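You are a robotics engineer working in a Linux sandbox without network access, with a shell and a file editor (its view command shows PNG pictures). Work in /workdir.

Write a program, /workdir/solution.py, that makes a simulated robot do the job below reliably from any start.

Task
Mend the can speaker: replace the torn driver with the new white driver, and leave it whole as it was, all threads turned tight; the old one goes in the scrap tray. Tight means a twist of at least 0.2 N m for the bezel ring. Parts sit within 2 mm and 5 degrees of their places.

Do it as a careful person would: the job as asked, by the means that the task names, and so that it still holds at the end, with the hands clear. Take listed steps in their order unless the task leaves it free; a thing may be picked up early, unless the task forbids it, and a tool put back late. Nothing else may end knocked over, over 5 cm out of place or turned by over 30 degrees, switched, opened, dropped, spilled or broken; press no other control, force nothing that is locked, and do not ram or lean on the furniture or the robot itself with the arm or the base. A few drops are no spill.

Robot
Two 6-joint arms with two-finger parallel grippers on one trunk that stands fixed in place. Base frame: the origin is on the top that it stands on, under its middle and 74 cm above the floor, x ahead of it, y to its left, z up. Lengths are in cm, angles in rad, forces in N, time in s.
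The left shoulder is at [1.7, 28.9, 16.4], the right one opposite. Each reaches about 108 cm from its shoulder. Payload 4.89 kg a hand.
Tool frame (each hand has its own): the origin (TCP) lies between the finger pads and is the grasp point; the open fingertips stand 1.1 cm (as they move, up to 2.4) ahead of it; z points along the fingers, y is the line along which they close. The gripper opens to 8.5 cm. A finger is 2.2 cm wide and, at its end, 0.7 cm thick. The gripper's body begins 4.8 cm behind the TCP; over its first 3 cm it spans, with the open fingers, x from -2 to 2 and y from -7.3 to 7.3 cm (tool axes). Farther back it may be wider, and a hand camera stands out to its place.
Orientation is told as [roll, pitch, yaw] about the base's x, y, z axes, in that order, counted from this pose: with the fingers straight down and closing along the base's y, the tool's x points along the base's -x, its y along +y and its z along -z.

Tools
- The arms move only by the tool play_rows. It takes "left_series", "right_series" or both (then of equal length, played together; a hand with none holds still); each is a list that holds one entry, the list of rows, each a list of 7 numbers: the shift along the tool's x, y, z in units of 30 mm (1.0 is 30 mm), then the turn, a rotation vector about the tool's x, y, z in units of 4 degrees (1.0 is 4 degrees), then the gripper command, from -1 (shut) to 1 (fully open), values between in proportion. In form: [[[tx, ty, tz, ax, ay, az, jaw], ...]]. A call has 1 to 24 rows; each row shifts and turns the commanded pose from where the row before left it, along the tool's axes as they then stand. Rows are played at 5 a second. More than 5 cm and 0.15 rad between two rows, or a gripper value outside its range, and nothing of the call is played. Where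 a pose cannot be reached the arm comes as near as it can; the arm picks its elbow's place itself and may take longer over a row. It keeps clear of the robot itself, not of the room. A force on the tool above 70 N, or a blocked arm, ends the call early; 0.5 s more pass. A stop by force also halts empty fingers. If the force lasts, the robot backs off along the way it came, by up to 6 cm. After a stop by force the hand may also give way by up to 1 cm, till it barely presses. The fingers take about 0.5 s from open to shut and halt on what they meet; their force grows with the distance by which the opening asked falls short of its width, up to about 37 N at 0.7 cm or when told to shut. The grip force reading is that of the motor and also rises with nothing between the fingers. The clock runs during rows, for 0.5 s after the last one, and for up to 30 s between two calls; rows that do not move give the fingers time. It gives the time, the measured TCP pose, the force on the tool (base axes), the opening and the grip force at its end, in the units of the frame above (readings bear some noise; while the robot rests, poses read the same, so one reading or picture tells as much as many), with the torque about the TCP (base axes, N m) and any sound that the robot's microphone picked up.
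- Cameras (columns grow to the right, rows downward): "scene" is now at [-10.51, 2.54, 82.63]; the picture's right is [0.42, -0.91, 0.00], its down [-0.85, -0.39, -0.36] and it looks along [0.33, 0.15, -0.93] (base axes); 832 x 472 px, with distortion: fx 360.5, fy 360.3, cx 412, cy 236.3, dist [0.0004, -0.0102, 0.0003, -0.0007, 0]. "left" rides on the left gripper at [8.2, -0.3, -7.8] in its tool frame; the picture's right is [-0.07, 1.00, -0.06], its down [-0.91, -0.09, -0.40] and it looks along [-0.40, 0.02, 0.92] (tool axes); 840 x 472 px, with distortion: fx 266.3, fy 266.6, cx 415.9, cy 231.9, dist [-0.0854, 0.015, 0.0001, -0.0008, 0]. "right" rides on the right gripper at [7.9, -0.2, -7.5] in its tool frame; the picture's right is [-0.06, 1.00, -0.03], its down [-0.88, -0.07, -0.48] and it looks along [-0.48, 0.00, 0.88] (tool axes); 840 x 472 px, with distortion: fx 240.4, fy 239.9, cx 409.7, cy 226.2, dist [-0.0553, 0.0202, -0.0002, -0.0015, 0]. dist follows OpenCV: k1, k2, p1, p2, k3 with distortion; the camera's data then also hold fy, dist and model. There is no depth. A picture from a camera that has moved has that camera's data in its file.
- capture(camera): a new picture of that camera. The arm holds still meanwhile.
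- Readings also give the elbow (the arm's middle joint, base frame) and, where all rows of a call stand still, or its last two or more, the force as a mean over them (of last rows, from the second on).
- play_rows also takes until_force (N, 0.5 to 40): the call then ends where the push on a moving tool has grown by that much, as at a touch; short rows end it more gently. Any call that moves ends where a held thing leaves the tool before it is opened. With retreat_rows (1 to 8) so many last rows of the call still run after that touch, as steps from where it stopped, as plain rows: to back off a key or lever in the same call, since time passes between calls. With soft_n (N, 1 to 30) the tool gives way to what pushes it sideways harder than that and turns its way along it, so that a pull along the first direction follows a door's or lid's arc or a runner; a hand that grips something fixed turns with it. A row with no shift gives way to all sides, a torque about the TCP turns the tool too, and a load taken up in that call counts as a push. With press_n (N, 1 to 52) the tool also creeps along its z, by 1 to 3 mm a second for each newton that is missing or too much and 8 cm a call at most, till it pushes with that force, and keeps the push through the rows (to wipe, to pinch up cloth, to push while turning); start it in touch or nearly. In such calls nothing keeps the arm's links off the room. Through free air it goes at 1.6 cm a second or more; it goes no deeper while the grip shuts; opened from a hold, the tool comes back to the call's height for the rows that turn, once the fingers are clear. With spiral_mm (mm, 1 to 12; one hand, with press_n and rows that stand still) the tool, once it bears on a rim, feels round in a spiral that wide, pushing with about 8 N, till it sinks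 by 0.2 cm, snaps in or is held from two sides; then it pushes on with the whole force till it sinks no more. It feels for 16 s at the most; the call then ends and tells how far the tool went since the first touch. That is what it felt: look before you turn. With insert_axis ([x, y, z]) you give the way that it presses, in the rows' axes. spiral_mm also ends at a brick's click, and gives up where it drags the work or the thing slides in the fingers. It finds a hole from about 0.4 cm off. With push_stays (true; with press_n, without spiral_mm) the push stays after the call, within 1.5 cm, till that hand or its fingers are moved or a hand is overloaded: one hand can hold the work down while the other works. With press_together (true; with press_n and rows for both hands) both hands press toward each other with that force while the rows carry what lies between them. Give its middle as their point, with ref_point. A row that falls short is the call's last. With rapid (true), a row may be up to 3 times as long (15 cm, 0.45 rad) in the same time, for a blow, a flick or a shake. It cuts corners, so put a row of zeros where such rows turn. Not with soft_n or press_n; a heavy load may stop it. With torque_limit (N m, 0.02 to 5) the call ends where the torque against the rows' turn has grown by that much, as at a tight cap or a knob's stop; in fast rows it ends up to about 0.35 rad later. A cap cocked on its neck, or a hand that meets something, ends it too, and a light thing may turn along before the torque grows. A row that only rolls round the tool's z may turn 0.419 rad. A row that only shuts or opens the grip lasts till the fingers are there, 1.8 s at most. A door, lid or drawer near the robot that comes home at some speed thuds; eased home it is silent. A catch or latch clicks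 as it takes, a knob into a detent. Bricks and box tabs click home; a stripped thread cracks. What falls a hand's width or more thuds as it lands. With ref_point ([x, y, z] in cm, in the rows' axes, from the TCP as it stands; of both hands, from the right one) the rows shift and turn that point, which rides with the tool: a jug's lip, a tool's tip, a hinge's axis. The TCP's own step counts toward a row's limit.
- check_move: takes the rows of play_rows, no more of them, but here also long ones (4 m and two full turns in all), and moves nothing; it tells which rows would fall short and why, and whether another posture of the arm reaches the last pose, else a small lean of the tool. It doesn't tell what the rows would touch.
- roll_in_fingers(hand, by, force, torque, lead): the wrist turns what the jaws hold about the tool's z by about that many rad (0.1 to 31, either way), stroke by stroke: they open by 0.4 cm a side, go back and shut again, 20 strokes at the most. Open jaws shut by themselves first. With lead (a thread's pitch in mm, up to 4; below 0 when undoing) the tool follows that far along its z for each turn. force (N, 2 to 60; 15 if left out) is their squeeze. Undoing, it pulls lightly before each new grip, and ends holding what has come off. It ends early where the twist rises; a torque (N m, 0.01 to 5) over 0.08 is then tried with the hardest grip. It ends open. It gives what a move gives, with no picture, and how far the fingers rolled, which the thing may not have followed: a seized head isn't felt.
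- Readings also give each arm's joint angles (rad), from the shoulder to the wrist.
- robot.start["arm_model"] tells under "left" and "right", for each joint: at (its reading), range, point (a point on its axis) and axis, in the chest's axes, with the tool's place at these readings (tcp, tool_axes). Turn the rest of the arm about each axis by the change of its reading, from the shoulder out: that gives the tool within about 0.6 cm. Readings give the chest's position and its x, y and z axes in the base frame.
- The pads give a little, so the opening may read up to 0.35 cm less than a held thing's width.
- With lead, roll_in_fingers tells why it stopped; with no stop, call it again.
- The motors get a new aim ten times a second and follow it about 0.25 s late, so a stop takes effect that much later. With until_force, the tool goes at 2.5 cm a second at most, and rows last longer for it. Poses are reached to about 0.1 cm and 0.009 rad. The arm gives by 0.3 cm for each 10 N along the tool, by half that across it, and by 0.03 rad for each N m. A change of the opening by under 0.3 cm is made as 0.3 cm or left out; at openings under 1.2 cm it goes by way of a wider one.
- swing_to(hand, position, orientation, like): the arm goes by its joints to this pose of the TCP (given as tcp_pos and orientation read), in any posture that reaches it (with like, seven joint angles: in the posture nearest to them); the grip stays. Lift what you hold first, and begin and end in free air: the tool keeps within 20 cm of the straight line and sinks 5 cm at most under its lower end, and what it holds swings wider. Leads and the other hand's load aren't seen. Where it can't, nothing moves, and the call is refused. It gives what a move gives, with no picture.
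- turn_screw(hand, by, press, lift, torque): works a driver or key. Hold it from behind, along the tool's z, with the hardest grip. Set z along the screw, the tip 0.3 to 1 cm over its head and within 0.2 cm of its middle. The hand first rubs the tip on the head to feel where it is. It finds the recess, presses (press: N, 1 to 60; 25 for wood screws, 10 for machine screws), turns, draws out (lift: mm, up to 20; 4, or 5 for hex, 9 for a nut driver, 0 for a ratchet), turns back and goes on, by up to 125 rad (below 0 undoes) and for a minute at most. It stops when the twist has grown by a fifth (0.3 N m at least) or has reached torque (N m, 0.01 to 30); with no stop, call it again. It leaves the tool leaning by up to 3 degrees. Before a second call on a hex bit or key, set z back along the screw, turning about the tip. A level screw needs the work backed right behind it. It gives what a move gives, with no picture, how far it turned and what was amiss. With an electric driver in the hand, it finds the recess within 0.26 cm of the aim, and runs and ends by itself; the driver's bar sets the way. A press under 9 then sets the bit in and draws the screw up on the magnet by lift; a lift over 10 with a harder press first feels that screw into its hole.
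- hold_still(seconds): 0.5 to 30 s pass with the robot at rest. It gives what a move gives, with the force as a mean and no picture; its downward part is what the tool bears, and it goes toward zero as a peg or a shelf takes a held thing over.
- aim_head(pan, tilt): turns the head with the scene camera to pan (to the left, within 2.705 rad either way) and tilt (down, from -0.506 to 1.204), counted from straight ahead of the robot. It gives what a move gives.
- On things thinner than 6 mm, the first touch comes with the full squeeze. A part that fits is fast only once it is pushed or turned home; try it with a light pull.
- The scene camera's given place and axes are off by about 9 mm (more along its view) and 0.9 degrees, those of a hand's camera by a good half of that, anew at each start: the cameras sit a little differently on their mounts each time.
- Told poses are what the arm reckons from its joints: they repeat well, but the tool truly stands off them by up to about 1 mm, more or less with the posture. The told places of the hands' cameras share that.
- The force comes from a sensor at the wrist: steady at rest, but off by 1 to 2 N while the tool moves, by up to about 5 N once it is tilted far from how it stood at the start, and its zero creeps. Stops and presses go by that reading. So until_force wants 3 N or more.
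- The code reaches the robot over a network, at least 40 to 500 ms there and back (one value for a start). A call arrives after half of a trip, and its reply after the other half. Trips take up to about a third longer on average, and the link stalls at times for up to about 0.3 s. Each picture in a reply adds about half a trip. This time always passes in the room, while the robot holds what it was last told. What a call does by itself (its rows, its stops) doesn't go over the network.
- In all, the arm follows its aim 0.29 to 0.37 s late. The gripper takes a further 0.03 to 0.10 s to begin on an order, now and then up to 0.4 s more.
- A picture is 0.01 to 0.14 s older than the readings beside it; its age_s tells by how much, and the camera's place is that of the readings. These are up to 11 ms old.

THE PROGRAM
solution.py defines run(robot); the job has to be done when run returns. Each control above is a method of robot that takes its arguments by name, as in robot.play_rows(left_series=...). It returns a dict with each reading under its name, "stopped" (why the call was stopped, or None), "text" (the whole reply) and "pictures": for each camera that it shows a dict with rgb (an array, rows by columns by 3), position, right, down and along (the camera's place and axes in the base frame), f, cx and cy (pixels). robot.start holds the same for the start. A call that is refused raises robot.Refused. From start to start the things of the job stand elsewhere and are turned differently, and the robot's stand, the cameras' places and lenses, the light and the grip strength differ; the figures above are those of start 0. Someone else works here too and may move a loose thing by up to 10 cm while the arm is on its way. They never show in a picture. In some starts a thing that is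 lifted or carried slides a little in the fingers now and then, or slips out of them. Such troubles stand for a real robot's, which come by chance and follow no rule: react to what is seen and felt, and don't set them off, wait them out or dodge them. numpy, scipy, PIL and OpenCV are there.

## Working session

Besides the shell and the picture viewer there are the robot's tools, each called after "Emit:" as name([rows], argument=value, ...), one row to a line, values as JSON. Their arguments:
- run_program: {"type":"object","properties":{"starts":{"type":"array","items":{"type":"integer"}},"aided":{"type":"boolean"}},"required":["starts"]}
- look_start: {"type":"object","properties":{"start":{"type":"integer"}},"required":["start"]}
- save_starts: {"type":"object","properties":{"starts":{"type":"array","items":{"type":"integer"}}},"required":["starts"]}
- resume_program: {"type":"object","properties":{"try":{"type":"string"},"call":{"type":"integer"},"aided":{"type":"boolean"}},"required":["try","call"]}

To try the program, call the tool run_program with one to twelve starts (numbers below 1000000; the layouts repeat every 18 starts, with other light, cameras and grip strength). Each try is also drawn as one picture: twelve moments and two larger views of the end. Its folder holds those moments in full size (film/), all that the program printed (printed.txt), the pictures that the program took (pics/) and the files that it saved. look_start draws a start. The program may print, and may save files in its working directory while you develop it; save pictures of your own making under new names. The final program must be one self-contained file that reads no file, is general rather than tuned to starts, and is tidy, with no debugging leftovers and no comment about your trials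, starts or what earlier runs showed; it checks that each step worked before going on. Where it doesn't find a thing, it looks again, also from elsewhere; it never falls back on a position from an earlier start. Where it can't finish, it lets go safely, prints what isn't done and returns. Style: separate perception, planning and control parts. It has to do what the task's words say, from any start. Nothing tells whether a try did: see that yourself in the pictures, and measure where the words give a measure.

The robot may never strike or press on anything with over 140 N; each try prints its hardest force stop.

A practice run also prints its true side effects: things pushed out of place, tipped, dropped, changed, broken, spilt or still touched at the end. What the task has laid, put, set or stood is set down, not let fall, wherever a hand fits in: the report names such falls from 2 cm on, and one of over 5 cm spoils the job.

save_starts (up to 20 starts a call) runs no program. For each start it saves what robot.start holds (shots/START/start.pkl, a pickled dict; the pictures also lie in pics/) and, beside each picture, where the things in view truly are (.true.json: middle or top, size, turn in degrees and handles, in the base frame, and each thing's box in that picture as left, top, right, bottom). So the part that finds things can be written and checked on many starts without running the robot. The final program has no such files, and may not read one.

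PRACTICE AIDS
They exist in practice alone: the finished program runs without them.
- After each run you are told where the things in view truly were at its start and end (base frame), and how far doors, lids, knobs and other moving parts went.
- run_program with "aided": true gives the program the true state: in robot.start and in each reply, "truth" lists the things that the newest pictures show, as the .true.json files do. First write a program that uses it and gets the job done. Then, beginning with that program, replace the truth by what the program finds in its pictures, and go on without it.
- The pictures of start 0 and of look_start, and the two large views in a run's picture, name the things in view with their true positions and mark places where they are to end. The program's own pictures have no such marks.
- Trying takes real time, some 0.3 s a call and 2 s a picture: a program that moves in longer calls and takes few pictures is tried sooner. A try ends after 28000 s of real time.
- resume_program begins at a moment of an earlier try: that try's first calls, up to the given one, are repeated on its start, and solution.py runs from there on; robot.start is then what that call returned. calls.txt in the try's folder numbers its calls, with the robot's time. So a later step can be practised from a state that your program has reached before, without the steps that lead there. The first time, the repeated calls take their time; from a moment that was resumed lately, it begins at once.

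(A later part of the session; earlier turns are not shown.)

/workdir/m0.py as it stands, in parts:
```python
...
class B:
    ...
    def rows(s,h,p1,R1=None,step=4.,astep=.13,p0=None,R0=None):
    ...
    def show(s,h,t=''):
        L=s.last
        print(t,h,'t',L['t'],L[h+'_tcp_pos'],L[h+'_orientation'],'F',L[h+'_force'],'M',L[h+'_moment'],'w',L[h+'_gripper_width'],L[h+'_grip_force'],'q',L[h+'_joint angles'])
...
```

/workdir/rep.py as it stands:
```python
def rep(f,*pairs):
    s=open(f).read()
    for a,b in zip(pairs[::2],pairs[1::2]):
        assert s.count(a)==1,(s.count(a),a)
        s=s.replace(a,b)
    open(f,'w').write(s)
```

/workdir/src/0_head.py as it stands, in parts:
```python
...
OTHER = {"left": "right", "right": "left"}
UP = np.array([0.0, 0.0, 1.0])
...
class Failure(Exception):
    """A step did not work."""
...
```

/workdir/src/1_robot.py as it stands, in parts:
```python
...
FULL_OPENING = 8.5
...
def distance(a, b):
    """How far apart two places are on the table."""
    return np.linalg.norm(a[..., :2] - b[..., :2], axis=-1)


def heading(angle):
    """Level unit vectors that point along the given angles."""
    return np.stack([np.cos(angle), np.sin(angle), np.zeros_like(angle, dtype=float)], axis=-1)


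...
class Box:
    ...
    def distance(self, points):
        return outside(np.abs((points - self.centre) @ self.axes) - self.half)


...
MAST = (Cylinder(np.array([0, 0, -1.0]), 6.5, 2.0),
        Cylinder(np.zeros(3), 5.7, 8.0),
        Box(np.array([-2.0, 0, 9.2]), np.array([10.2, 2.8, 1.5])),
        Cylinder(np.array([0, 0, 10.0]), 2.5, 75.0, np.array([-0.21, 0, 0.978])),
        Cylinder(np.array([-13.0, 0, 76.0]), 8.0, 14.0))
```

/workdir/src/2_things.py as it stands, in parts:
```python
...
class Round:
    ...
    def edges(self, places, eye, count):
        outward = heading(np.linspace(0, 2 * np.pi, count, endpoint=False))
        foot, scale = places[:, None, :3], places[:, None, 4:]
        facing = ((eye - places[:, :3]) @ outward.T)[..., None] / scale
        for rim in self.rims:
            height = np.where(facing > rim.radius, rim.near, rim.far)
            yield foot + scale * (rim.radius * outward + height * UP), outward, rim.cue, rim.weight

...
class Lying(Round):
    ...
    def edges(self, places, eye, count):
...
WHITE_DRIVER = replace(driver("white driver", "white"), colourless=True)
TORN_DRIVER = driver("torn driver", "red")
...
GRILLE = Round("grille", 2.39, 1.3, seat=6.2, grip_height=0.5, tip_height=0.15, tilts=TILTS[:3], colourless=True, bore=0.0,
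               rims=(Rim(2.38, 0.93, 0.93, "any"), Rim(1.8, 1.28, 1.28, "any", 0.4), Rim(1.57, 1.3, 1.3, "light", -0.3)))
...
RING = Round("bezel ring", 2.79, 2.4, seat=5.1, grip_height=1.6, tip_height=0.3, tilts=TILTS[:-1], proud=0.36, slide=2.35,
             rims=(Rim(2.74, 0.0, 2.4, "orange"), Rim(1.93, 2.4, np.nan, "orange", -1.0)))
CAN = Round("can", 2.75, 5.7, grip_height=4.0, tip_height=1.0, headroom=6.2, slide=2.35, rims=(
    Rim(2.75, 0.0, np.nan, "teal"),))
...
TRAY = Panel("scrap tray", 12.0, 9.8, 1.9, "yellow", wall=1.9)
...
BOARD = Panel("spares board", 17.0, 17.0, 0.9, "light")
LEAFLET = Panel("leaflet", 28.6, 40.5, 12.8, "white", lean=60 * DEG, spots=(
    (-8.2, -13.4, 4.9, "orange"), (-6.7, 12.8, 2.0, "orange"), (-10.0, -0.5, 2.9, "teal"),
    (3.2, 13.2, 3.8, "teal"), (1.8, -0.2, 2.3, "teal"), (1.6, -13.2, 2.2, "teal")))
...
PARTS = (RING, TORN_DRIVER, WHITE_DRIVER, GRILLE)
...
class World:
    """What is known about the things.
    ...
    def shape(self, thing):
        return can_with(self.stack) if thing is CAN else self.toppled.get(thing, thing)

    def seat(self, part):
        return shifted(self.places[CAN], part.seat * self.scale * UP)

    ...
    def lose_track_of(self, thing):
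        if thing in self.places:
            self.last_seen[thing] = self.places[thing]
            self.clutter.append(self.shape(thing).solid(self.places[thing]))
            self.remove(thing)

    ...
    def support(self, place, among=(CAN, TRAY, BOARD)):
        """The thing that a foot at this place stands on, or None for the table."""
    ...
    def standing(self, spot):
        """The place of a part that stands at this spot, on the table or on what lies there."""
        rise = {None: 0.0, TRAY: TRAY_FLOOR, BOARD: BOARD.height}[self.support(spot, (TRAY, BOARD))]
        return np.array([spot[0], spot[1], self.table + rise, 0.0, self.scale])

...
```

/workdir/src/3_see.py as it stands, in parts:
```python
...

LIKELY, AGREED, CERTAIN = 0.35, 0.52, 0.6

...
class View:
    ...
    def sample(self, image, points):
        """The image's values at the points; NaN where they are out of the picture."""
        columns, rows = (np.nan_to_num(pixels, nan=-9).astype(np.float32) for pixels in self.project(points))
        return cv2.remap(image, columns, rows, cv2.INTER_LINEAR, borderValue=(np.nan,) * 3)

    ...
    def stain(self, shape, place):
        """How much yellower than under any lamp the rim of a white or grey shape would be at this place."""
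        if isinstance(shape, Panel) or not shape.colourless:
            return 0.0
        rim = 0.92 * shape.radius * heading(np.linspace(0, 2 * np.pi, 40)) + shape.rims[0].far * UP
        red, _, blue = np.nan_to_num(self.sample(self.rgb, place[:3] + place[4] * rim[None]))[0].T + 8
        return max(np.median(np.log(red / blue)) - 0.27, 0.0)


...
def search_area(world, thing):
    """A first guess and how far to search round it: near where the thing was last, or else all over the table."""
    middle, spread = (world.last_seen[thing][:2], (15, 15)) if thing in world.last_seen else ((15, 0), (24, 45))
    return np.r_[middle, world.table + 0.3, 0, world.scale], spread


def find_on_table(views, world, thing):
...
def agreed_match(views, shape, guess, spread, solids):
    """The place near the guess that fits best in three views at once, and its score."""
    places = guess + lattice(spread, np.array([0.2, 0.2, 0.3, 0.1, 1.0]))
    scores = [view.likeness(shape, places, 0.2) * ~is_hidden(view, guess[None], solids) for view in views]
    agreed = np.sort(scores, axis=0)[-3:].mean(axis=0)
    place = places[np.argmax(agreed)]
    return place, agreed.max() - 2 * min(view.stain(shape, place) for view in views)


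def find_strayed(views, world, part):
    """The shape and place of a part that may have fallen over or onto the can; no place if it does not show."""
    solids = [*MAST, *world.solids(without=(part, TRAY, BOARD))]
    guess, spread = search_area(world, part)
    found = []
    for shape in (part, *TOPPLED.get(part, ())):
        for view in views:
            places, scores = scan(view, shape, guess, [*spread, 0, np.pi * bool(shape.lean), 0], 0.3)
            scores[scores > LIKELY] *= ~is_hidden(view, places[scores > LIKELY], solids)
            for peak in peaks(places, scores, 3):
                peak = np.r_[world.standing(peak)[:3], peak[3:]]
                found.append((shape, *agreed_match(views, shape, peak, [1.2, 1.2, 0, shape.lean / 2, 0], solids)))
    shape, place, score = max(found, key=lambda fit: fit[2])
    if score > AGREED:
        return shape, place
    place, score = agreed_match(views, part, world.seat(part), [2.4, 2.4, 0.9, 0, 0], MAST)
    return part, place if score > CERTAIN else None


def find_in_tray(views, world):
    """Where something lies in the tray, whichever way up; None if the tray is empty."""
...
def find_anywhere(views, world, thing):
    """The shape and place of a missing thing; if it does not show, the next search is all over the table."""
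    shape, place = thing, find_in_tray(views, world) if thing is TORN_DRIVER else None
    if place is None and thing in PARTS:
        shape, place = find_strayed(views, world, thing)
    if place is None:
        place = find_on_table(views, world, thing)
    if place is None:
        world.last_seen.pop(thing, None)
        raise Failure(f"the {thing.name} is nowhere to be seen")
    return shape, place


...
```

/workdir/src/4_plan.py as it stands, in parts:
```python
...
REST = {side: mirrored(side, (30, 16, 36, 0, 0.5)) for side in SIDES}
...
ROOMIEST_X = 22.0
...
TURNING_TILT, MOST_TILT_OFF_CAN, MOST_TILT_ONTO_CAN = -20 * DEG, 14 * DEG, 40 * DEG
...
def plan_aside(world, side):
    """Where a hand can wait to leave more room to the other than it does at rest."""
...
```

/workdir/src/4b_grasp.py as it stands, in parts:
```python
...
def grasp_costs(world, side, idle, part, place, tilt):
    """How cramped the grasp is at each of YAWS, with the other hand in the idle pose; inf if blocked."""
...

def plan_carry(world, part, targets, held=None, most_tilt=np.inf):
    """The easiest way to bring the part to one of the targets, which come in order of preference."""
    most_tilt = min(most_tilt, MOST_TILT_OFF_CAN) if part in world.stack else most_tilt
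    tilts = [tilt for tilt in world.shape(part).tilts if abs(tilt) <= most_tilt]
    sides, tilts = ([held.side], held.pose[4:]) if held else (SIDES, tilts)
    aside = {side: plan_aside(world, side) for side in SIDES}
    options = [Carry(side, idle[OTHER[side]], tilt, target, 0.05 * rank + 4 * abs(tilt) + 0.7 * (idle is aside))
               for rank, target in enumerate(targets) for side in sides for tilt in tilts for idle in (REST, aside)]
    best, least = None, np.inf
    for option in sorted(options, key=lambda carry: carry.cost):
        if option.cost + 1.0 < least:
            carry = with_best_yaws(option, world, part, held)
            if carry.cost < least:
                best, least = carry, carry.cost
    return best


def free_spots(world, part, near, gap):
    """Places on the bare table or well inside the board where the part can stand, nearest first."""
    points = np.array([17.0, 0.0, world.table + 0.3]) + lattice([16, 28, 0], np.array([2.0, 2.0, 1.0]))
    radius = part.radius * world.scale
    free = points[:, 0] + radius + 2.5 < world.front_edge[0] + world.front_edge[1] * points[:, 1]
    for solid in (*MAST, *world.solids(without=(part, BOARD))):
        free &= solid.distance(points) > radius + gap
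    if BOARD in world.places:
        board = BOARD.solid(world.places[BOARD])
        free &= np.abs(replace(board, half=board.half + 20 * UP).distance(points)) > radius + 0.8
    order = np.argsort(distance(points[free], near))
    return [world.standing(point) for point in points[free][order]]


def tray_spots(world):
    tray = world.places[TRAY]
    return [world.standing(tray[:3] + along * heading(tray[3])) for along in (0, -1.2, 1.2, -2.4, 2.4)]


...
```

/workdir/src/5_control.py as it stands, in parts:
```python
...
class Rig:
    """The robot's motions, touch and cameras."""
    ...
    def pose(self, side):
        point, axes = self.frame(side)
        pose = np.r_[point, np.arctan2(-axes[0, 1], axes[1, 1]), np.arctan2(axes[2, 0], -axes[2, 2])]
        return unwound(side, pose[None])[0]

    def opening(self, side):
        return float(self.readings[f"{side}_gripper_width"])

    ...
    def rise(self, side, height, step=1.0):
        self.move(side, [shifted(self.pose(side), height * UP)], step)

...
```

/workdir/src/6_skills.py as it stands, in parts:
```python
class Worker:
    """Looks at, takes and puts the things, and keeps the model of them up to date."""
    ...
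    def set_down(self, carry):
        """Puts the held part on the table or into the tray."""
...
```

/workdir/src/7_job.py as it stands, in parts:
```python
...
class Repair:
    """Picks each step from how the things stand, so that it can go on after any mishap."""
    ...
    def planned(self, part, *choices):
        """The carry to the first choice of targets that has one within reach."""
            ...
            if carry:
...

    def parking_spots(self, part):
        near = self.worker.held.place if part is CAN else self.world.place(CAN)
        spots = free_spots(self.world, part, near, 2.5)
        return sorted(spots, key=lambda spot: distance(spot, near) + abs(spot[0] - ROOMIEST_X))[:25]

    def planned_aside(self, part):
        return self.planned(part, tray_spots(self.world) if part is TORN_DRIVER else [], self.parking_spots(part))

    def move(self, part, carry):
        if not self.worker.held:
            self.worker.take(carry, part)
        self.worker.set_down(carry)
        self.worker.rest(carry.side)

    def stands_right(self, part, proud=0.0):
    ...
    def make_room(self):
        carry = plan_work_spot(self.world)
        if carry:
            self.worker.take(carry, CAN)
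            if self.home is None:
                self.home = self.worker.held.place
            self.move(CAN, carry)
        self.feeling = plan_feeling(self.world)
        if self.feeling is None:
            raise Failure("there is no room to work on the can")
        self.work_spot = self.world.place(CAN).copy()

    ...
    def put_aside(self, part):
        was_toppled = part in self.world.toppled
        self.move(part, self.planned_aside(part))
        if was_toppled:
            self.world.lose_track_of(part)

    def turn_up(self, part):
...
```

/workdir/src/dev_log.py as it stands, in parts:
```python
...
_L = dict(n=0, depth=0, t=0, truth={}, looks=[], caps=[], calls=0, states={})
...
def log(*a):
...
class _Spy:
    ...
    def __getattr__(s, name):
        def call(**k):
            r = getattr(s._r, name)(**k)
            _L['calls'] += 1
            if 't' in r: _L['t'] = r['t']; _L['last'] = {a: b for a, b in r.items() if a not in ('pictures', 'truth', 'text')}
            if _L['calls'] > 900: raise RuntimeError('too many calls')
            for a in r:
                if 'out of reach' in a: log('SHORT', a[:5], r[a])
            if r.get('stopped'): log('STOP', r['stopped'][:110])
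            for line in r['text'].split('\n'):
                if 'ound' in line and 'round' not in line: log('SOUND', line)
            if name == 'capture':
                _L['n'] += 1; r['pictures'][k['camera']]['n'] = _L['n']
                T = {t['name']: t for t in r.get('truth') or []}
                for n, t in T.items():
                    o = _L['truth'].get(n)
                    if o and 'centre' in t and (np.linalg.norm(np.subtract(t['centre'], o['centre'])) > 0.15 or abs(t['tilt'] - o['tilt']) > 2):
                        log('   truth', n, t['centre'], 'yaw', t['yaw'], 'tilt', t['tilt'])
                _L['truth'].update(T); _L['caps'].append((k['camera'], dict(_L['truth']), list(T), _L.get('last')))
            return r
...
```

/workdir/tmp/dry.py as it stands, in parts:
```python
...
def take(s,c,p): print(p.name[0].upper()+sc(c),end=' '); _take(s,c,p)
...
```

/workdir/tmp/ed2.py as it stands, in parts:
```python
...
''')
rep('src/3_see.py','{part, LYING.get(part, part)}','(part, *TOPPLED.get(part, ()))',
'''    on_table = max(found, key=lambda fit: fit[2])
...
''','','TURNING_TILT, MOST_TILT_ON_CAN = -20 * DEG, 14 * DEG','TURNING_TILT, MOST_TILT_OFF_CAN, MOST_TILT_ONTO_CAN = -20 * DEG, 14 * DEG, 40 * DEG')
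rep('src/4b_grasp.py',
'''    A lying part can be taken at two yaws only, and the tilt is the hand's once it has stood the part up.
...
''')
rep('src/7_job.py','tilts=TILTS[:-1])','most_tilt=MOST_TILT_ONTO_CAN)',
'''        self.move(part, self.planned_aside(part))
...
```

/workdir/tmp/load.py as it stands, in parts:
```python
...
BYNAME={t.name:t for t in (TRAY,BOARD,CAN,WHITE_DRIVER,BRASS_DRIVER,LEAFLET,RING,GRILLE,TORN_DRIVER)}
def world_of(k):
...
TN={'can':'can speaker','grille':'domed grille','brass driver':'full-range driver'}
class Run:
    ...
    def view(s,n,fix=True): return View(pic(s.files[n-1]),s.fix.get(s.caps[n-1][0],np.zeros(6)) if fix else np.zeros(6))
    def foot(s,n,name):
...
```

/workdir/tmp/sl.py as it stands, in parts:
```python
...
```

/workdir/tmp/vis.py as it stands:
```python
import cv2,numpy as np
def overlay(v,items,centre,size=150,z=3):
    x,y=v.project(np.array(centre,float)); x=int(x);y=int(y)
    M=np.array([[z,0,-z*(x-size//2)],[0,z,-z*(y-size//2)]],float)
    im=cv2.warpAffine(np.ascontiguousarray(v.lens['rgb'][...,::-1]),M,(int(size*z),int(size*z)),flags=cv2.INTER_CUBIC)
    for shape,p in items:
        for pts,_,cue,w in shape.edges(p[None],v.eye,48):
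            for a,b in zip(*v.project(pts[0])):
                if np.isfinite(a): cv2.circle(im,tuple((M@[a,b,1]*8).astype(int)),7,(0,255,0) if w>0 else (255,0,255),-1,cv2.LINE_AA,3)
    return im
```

View /workdir/tmp/a.png

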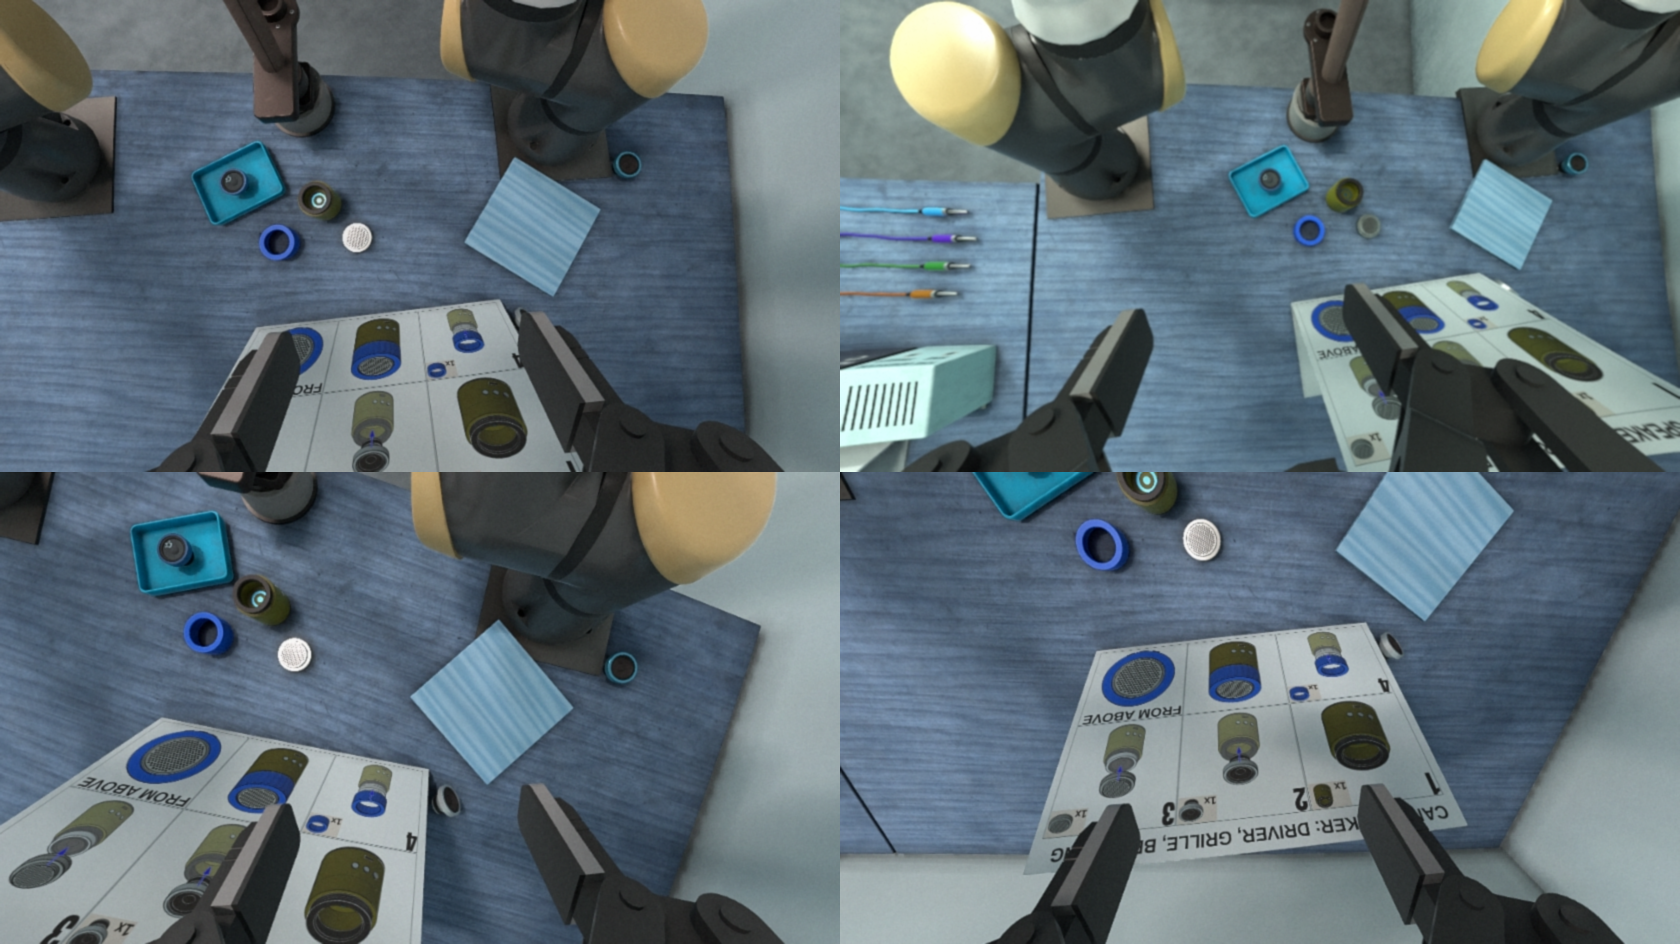

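```bash
cd /workdir && python3 tmp/sl.py 020 | grep OUT | cut -c1-150; ls runs | wc -l; ls runs | cut -c1-3 | uniq -c | tail -22 | tr '\n' ' '; cat src/dev_fault.py
```

```text
025_start102  C-0.0 B0.2 G<OUT> T-0.0 W0.0 G-0.0 B0.4 C0.0
035_start116  C0.0 B-0.1 G0.4! T-0.0 W0.0 G0.6!<OUT> G-0.5! B B1.3!/1.3!/1.3!/1.3!/1.3!/1.3!/1.3!/1.3!/1.3!
036_start127  C0.0 B0.1 G0.0 T<OUT> W0.2! G-0.0 B0.2 C-0.0
036_start138  C-0.0 B0.0 G0.1 T<OUT> W0.0 G-0.0 B0.4 C-0.0
037_start142  C0.0 B0.1 G0.1 T0.5! W<OUT>
039_start150  C0.0 B0.1 G0.1 T0.0 W W<OUT>
039_start158  C1.6! B0.0 G0.0 T<OUT> T T T T T T T
040_start158  C1.8! C0.0 B0.2 G0.0 T0.0 T<OUT> T0.5! W0.1 G-0.0 B1.8!/0.4! C0.0
044_start172  B<OUT> G0.1 T0.0 W W-0.0<OUT> G-0.0 B0.5
044_start177  C-0.0 B0.1 G0.0 T<OUT>
044_start182  B0.0 G0.1 T0.1 W<OUT> W W W W W W<OUT> W W
160
      1 023       1 024       4 025       1 026       1 027       1 028       1 029       1 030       1 031       1 032       2 033       8 034      12 035      12 036       6 037       5 038      12 039       2 040       6 041       5 042      12 043      12 044 
# ---------------- development: topple a driver to practise the recovery ----------------
_take0 = Worker.take
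_done = set()
def _take1(s, carry, part):
    if part is WHITE_DRIVER and part in s.world.toppled: TOPPLED[WHITE_DRIVER] = _T0
    _take0(s, carry, part)
    R = np.random.default_rng(int(abs(s.world.table) * 1e6) + len(_done))
    if part in FAULTY(s) and part not in _done:
        _done.add(part)
        spots = free_spots(s.world, part, (s.world.place(CAN) + s.held.place + carry.target) / 3, 3.0)[:12]
        for _ in range(200):
            spot = spots[R.integers(len(spots))]
            pose = np.r_[spot[:3] + 2.9 * UP, R.uniform(-2, 2), carry.tilt + R.choice([-1, 1]) * 58 * DEG]
            pose = shifted(pose, -1.9 * tool_axes(pose)[:, 2])
            if s.space(carry.side).gap([pose, shifted(pose, 4 * UP)], Hand(pose, 6.0)).min() > 0.8: break
        s.go(carry.side, shifted(pose, 3 * UP)); s.rig.move(carry.side, [pose], 1.0)
        s.rig.grip(carry.side, 6.2); s.rig.rise(carry.side, 4.0)
        raise Failure('practice topple of the ' + part.name)
Worker.take = _take1
FAULTY = lambda s: (TORN_DRIVER, WHITE_DRIVER)[1:]
_T0 = TOPPLED[WHITE_DRIVER]; MOST_STEPS = 26
TOPPLED[WHITE_DRIVER] = (replace(_T0[0], turn=-85 * DEG, tilts=tuple(np.array([50, 56, 62, 68, -18, -24, -35]) * DEG)), _T0[1])
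```

```bash
cd /workdir && cp -r src tmp/src_044 && python3 - <<'E'
from rep import rep
rep('src/3_see.py','''        rim = 0.92 * shape.radius * heading(np.linspace(0, 2 * np.pi, 40)) + shape.rims[0].far * UP
        red, _, blue = np.nan_to_num(self.sample(self.rgb, place[:3] + place[4] * rim[None]))[0].T + 8
        return max(np.median(np.log(red / blue)) - 0.27, 0.0)
''','''        points, outward, _, _ = next(shape.edges(place[None], self.eye, 40))
        rim = points + place[4] * (0.92 * shape.radius - shape.rims[0].radius) * outward
        red, _, blue = np.nan_to_num(self.sample(self.rgb, rim))[0].T + 8
        return max(np.median(np.log(red / blue)) - 0.27, 0.0)
''','''    agreed = np.sort(scores, axis=0)[-3:].mean(axis=0)
    place = places[np.argmax(agreed)]
    return place, agreed.max() - 2 * min(view.stain(shape, place) for view in views)
''','''    best = np.argmax(np.sort(scores, axis=0)[-3:].mean(axis=0))
    scores = [score[best] - 2 * view.stain(shape, places[best]) for view, score in zip(views, scores)]
    return places[best], np.mean(sorted(scores)[-3:])
''')
E
cat > tmp/t9.py <<'E'
import os; os.environ['OMP_NUM_THREADS']=os.environ['OPENBLAS_NUM_THREADS']='1'
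exec(open('tmp/load.py').read()); import re; cv2.setNumThreads(1)
def world_at(r,n,skip):
    g=[x for x in r.looks if x['name']=='can' and x['n']<n][-1]['guess']; w=World(g[2],g[4],stack=[]); V=[r.view(n),r.view(n+1)]
    for th in (TRAY,BOARD): w.places[th]=find_on_table(V,w,th)
    w.places={a:b for a,b in w.places.items() if b is not None}
    L=world_of(int(r.d.split('start')[1])%18).places[LEAFLET].copy(); L[2]=w.table; w.places[LEAFLET]=L
    for th in (CAN,*PARTS):
        if th is not skip: w.places[th]=w.standing(r.foot(n,th.name))
    return w
_am=agreed_match; F=[]
def kind(s): return 'side' if s.lean else 'face' if s.grip_radius else 'up'
def agreed_match(*a): x=_am(*a); F.append((x[1],kind(a[1]),x[0])); return x
def cases():
    C=[];seen=set()
    for f in sorted(glob.glob('runs/0*/log.txt')):
        for m in re.finditer(r'anywhere (\w+ driver|grille) pic (\d+) (\d+) \w+ (\[.*?\]) err (\[.*?\])',open(f).read()):
            t=tuple(np.round(np.array(m[4][1:-1].split(),float)[:2]-np.array(m[5][1:-1].split(),float)[:2]))
            if (f,t) not in seen: seen.add((f,t)); C.append((f[5:-8],int(m[2]),int(m[3]),BYNAME[m[1]]))
    return C
if __name__=='__main__':
  for s,n,m,part in [c for c in cases() if re.search(sys.argv[2],c[0])][int(sys.argv[1])::2]:
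    r=Run(s); V=[r.view(n+i) for i in range(m)]
    w=world_at(r,n,part); t=r.foot(n+m-1,part.name); F.clear(); t0=time.time(); w.last_seen[part]=np.array([16,np.clip(t[1],-12,12),0]) if len(sys.argv)>3 else t+[-4,-np.sign(t[1])*6,0]; f=find_strayed(V,w,part)
    top=lambda c:max([x[0] for x in F if c(x)],default=0)
    print(s[:3],s[-3:],n,part.name[:5],r.caps[n+m-2][1][TN.get(part.name,part.name)]['tilt'],f[1] is not None and kind(f[0])+str(f[1][:2]-t[:2]),*['%s %.2f/%.2f'%(k,top(lambda x:x[1]==k and distance(x[2],t)<3),top(lambda x:x[1]==k and distance(x[2],t)>3)) for k in ('up','side','face')],'%.0fs'%(time.time()-t0),flush=True)
E
(python3 tmp/t9.py 0 '039|04[024]' > tmp/d1.txt 2>&1 & python3 tmp/t9.py 1 '039|04[024]' > tmp/d2.txt 2>&1; wait); sort tmp/d1.txt tmp/d2.txt
```

```text
                                               ~~~~~~^^^^^^^^^^^
    if th is not skip: w.places[th]=w.standing(r.foot(n,th.name))
    w=world_at(r,n,part); t=r.foot(n+m-1,part.name); F.clear(); t0=time.time(); w.last_seen[part]=np.array([16,np.clip(t[1],-12,12),0]) if len(sys.argv)>3 else t+[-4,-np.sign(t[1])*6,0]; f=find_strayed(V,w,part)
  File "/workdir/tmp/t9.py", line 24, in <module>
  File "/workdir/tmp/t9.py", line 9, in world_at
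  File "<string>", line 23, in foot
039 150 40 white 0 up[ 0.1 -0.1] up 0.85/0.39 side 0.68/0.34 face 0.65/0.11 19s
039 150 49 white 180 face[0.1 0.1] up 0.00/0.29 side 0.00/0.40 face 0.77/0.00 19s
039 158 36 torn  180 face[0.2 0. ] up 0.29/0.23 side 0.44/0.33 face 0.88/0.30 14s
040 158 52 torn  180 face[0.2 0. ] up 0.42/0.17 side 0.52/0.21 face 0.89/0.29 14s
042 146 48 white 180 face[0.1 0. ] up 0.00/0.26 side 0.00/0.49 face 0.80/0.21 17s
042 146 75 white 0 up[0. 0.] up 0.88/0.27 side 0.80/0.51 face 0.67/0.05 18s
042 147 49 white 180 face[ 0.1 -0.1] up 0.00/0.06 side 0.00/0.51 face 0.71/0.16 18s
042 147 67 white 63 side[-0.7  0.6] up 0.32/0.15 side 0.83/0.49 face 0.42/0.15 17s
042 149 48 white 63 side[0.6 0.8] up 0.19/0.27 side 0.79/0.48 face 0.39/0.06 15s
042 151 57 white 63 side[-0.5 -0.9] up 0.39/0.31 side 0.90/0.43 face 0.46/0.16 16s
042 154 48 white 63 side[ 0.9 -0.3] up 0.23/0.11 side 0.84/0.55 face 0.44/0.00 17s
044 172 45 white 0 up[0.  0.1] up 0.97/0.28 side 0.70/0.43 face 0.66/0.18 16s
044 180 40 white 0 up[ 0.  -0.1] up 0.93/0.22 side 0.66/0.35 face 0.54/0.23 17s
044 182 39 white 63 side[-0.5  0.5] up 0.19/0.05 side 0.63/0.30 face 0.21/0.08 18s
044 182 76 torn  0 up[0.1 0. ] up 0.90/0.24 side 0.85/0.30 face 0.75/0.27 16s
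KeyError: 'torn driver'
Traceback (most recent call last):
```

```bash
cd /workdir && python3 - <<'E'
from rep import rep
rep('src/3_see.py','LIKELY, AGREED, CERTAIN = 0.35, 0.52, 0.6','LIKELY, AGREED, CERTAIN, UNMISTAKABLE = 0.35, 0.55, 0.6, 0.66',
'''def find_strayed(views, world, part):
    """The shape and place of a part that may have fallen over or onto the can; no place if it does not show."""
''','''def find_strayed(views, world, part, least_score):
    """The shape and place of a part that may have fallen over; no place if it does not show."""
''','''    if score > AGREED:
        return shape, place
    place, score = agreed_match(views, part, world.seat(part), [2.4, 2.4, 0.9, 0, 0], MAST)
    return part, place if score > CERTAIN else None
''','''    return shape, place if score > least_score else None


def find_on_can(views, world, part):
    place, score = agreed_match(views, part, world.seat(part), [2.4, 2.4, 0.9, 0, 0], MAST)
    return place if score > CERTAIN else None
''','''    """The shape and place of a missing thing; if it does not show, the next search is all over the table."""
    shape, place = thing, find_in_tray(views, world) if thing is TORN_DRIVER else None
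    if place is None and thing in PARTS:
        shape, place = find_strayed(views, world, thing)
    if place is None:
        place = find_on_table(views, world, thing)
    if place is None:
        world.last_seen.pop(thing, None)
        raise Failure(f"the {thing.name} is nowhere to be seen")
    return shape, place
''','''    """The shape and place of a missing thing, sought near its last place first and then all over the table."""
    def searches():
        anywhere = replace(world, last_seen={})
        if thing is TORN_DRIVER:
            yield thing, find_in_tray(views, world)
        if thing in PARTS:
            yield find_strayed(views, world, thing, UNMISTAKABLE)
            yield thing, find_on_can(views, world, thing)
            yield find_strayed(views, anywhere, thing, AGREED)
        yield thing, find_on_table(views, world, thing)
        yield thing, find_on_table(views, anywhere, thing)

    for shape, place in searches():
        if place is not None:
            return shape, place
    raise Failure(f"the {thing.name} is nowhere to be seen")
''','((15, 0), (24, 45))','((16, 0), (25, 45))')
E
cat tmp/mc.py; cat tmp/why.py
```

```text
_n=__name__; __name__='x'; exec(open('/workdir/tmp/dry.py').read())
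_fit=Repair.fit; R=np.random.default_rng(1); ST={}; seen=set()
def fit(s,part):
    w=s.world
    if (id(s),part) not in seen:
        seen.add((id(s),part)); n=0
        for _ in range(300):
            p=w.standing(w.places[part][:3]+R.uniform(4,10)*heading(R.uniform(0,6.3)))
            if min(x.distance(p[:3]+.3*UP) for x in (*MAST,*w.solids(without=(part,BOARD))))<part.radius*w.scale+1 or p[0]+4>w.front_edge@[1,p[1]]: continue
            m=w.moved(part,p); ok=plan_carry(m,part,[w.seat(part)],tilts=TILTS[:-1]) or plan_carry(m,part,free_spots(m,part,w.place(CAN),2.5)[:25:6])
            ST.setdefault(part.name,[]).append(bool(ok)); n+=1
            if not ok: print('[X',part.name,p[:2],'can',w.place(CAN)[:2],'nocan',bool(plan_carry(replace(m,places={a:b for a,b in m.places.items() if a is not CAN}),part,[p])),end='] ')
            if n==8: break
    _fit(s,part)
Repair.fit=fit; J=[]
for k in range(*map(int,sys.argv[1].split(':'))): J.append(dry(k))
print({a:(sum(b),len(b)) for a,b in ST.items()})
__name__='x'; exec(open('tmp/dry.py').read())
ks=(1022,1062,1036,1066,1048,1077)
mos([draw(layout(k),str(k)) for k in ks],'tmp/lay.png',3)
def why(w,part,place,tilts=TILTS):
  for side in SIDES:
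    for idle in (REST[OTHER[side]],plan_aside(w,OTHER[side])):
      wo=[w.support(place),part]
      names=[t.name for t in w.places if t not in wo+w.stack]+['mast%d'%i for i in range(5)]+['room','other','table','self','snag']
      sp=Space(side,w.table-.6,w.solids(without=wo),Hand(idle),[]); out=[]
      for tilt in tilts:
        st=approach(part,grasp_poses(part,place,YAWS,tilt))
        G=np.array([sp.gaps(p,Hand(REST[side],clear_opening(part,w.scale))) for p in st])
        g=G.min(axis=0); i=np.argmax(g.min(axis=1)); o=np.argsort(g[i])[:2]
        out.append((g[i].min(),'t%d y%d '%(round(tilt/DEG),round(YAWS[i]/DEG))+' '.join('%s %.1f@%d'%(names[j],g[i,j],G[:,i,j].argmin()) for j in o)))
      print('  ',side,idle[2],' | '.join(s for _,s in sorted(out)[::-1][:3]))
for k in (1036,1066,1048):
    w=layout(k); print(k,w.places[WHITE_DRIVER]); why(w,WHITE_DRIVER,w.places[WHITE_DRIVER],np.array([0,12,-12,24,-24,35,-35,50,-50])*DEG)
for k in (1022,1062,1077):
    w=layout(k); print(k,w.places[CAN]); why(w,CAN,w.places[CAN])
```

```bash
cd /workdir && python3 - <<'E'
from rep import rep
rep('src/7_job.py','''    def parking_spots(self, part):
        near = self.worker.held.place if part is CAN else self.world.place(CAN)
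        spots = free_spots(self.world, part, near, 2.5)
        return sorted(spots, key=lambda spot: distance(spot, near) + abs(spot[0] - ROOMIEST_X))[:25]

    def planned_aside(self, part):
        return self.planned(part, tray_spots(self.world) if part is TORN_DRIVER else [], self.parking_spots(part))

    def move(self, part, carry):
        if not self.worker.held:
            self.worker.take(carry, part)
        self.worker.set_down(carry)
        self.worker.rest(carry.side)
''','''    def parking_spots(self, part, shunned=()):
        near = self.world.place(CAN) if CAN in self.world.places else self.worker.held.place
        spots = [spot for spot in free_spots(self.world, part, near, 2.5)
                 if all(distance(spot, place) > 11 for place in shunned)]
        return sorted(spots, key=lambda spot: distance(spot, near) + abs(spot[0] - ROOMIEST_X))[:25]

    def move(self, part, carry):
        was_toppled = part in self.world.toppled
        if part is CAN and self.home is None:
            self.home = self.world.place(CAN)
        if not self.worker.held:
            self.worker.take(carry, part)
        self.worker.set_down(carry)
        self.worker.rest(carry.side)
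        if was_toppled:
            self.world.lose_track_of(part)
''','''            self.worker.take(carry, CAN)
            if self.home is None:
                self.home = self.worker.held.place
''','','''        was_toppled = part in self.world.toppled
        self.move(part, self.planned_aside(part))
        if was_toppled:
            self.world.lose_track_of(part)
''','''        """Brings the part to the tray or to a free spot; a thing that keeps the hands from it goes first."""
        neighbour = None if self.worker.held else hindrance(self.world, part)
        if neighbour:
            self.move(neighbour, self.planned(neighbour, self.parking_spots(neighbour, [self.world.place(part)])))
        in_tray = tray_spots(self.world) if part is TORN_DRIVER else []
        self.move(part, self.planned(part, in_tray, self.parking_spots(part)))
''')
rep('src/4b_grasp.py','''def free_spots(world''','''def hindrance(world, part):
    """The thing that has to give way before a hand can take the part, if there is one."""
    place = world.place(part)
    for thing in (None, *(thing for thing in (*PARTS, CAN) if thing not in (part, world.support(place)))):
        rest = replace(world, places={other: spot for other, spot in world.places.items() if other is not thing})
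        if any(np.isfinite(grasp_costs(rest, side, idle, part, place, tilt)).any() for tilt in tilts_for(world, part)
               for side in SIDES for idle in (REST[OTHER[side]], plan_aside(rest, OTHER[side]))):
            return thing
    return None


def free_spots(world''','''    most_tilt = min(most_tilt, MOST_TILT_OFF_CAN) if part in world.stack else most_tilt
    tilts = [tilt for tilt in world.shape(part).tilts if abs(tilt) <= most_tilt]
''','''    tilts = [tilt for tilt in tilts_for(world, part) if abs(tilt) <= most_tilt]
''','''def plan_carry(''','''def tilts_for(world, part):
    return [tilt for tilt in world.shape(part).tilts if part not in world.stack or abs(tilt) <= MOST_TILT_OFF_CAN]


def plan_carry(''')
E
cat > src/dev_drop.py <<'E'
# ---------------- development: let carried parts fall to practise the recovery ----------------
_D = dict(armed=None, left={TORN_DRIVER: 1, WHITE_DRIVER: 2, GRILLE: 1, RING: 1}, R=None)
_take0 = Worker.take
def _take1(s, carry, part):
    toppled = part in s.world.toppled or (part is GRILLE and WHITE_DRIVER not in s.world.stack)
    _take0(s, carry, part)
    _D['R'] = _D['R'] or np.random.default_rng(int(abs(s.world.table) * 1e6))
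    if _D['left'].get(part) and not toppled: _D['left'][part] -= 1; _D['armed'] = (carry.side, part)
Worker.take = _take1
_play0 = Rig.play
def _play1(s, side, rows, **k):
    if not _D['armed'] or _D['armed'][0] != side or len(rows) < 3: return _play0(s, side, rows, **k)
    R, part = _D['R'], _D['armed'][1]; _D['armed'] = None
    n = R.integers(1, min(len(rows), 21)); rows = np.array(rows)[:n + 3]
    rows[:n, 3:5] += np.clip(R.normal(0, 1.5, 2) / n, -.4, .4); rows[:, 3:6] *= 0.9
    rows[n:, 6] = 2 * (s.opening(side) + 0.5) / FULL_OPENING - 1
    _play0(s, side, rows); log('DROP', part.name, s.pose(side)); s.rise(side, 1.0); s.rise(side, 0.1)
    return 'practice drop'
Rig.play = _play1
MOST_STEPS = 44; _L['most'] = 1500
_rec = Repair.recover; _seen = []
def _rec1(s, f):
    _seen.append(str(f))
    if len(_seen) > 2 and len(set(_seen[-3:])) == 1 and 'practice' not in str(f): raise RuntimeError('stuck')
    if 'no room' in str(f): pickle.dump(dict(table=s.world.table, scale=s.world.scale, edge=s.world.front_edge, places={a.name: b for a, b in s.world.places.items()}, stack=[p.name for p in s.world.stack], toppled={a.name: (b.lean, b.turn) for a, b in s.world.toppled.items()}), open('stuck.pkl', 'wb'))
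    _rec(s, f)
Repair.recover = _rec1
E
sed -i "s/if _L\['calls'\] > 900/if _L['calls'] > _L.get('most', 900)/" src/dev_log.py
./build.sh log drop; python3 tmp/dry.py 5 2
```

```text
1971 solution.py
5 views 6 6 Cr0 Gr0 Tr*0 Wr0 Gr0 Br0 Cr0 OK 16s
2 views 6 6 Gl0 Tl0 Wr0 Gl0 Bl0 OK 7s
```

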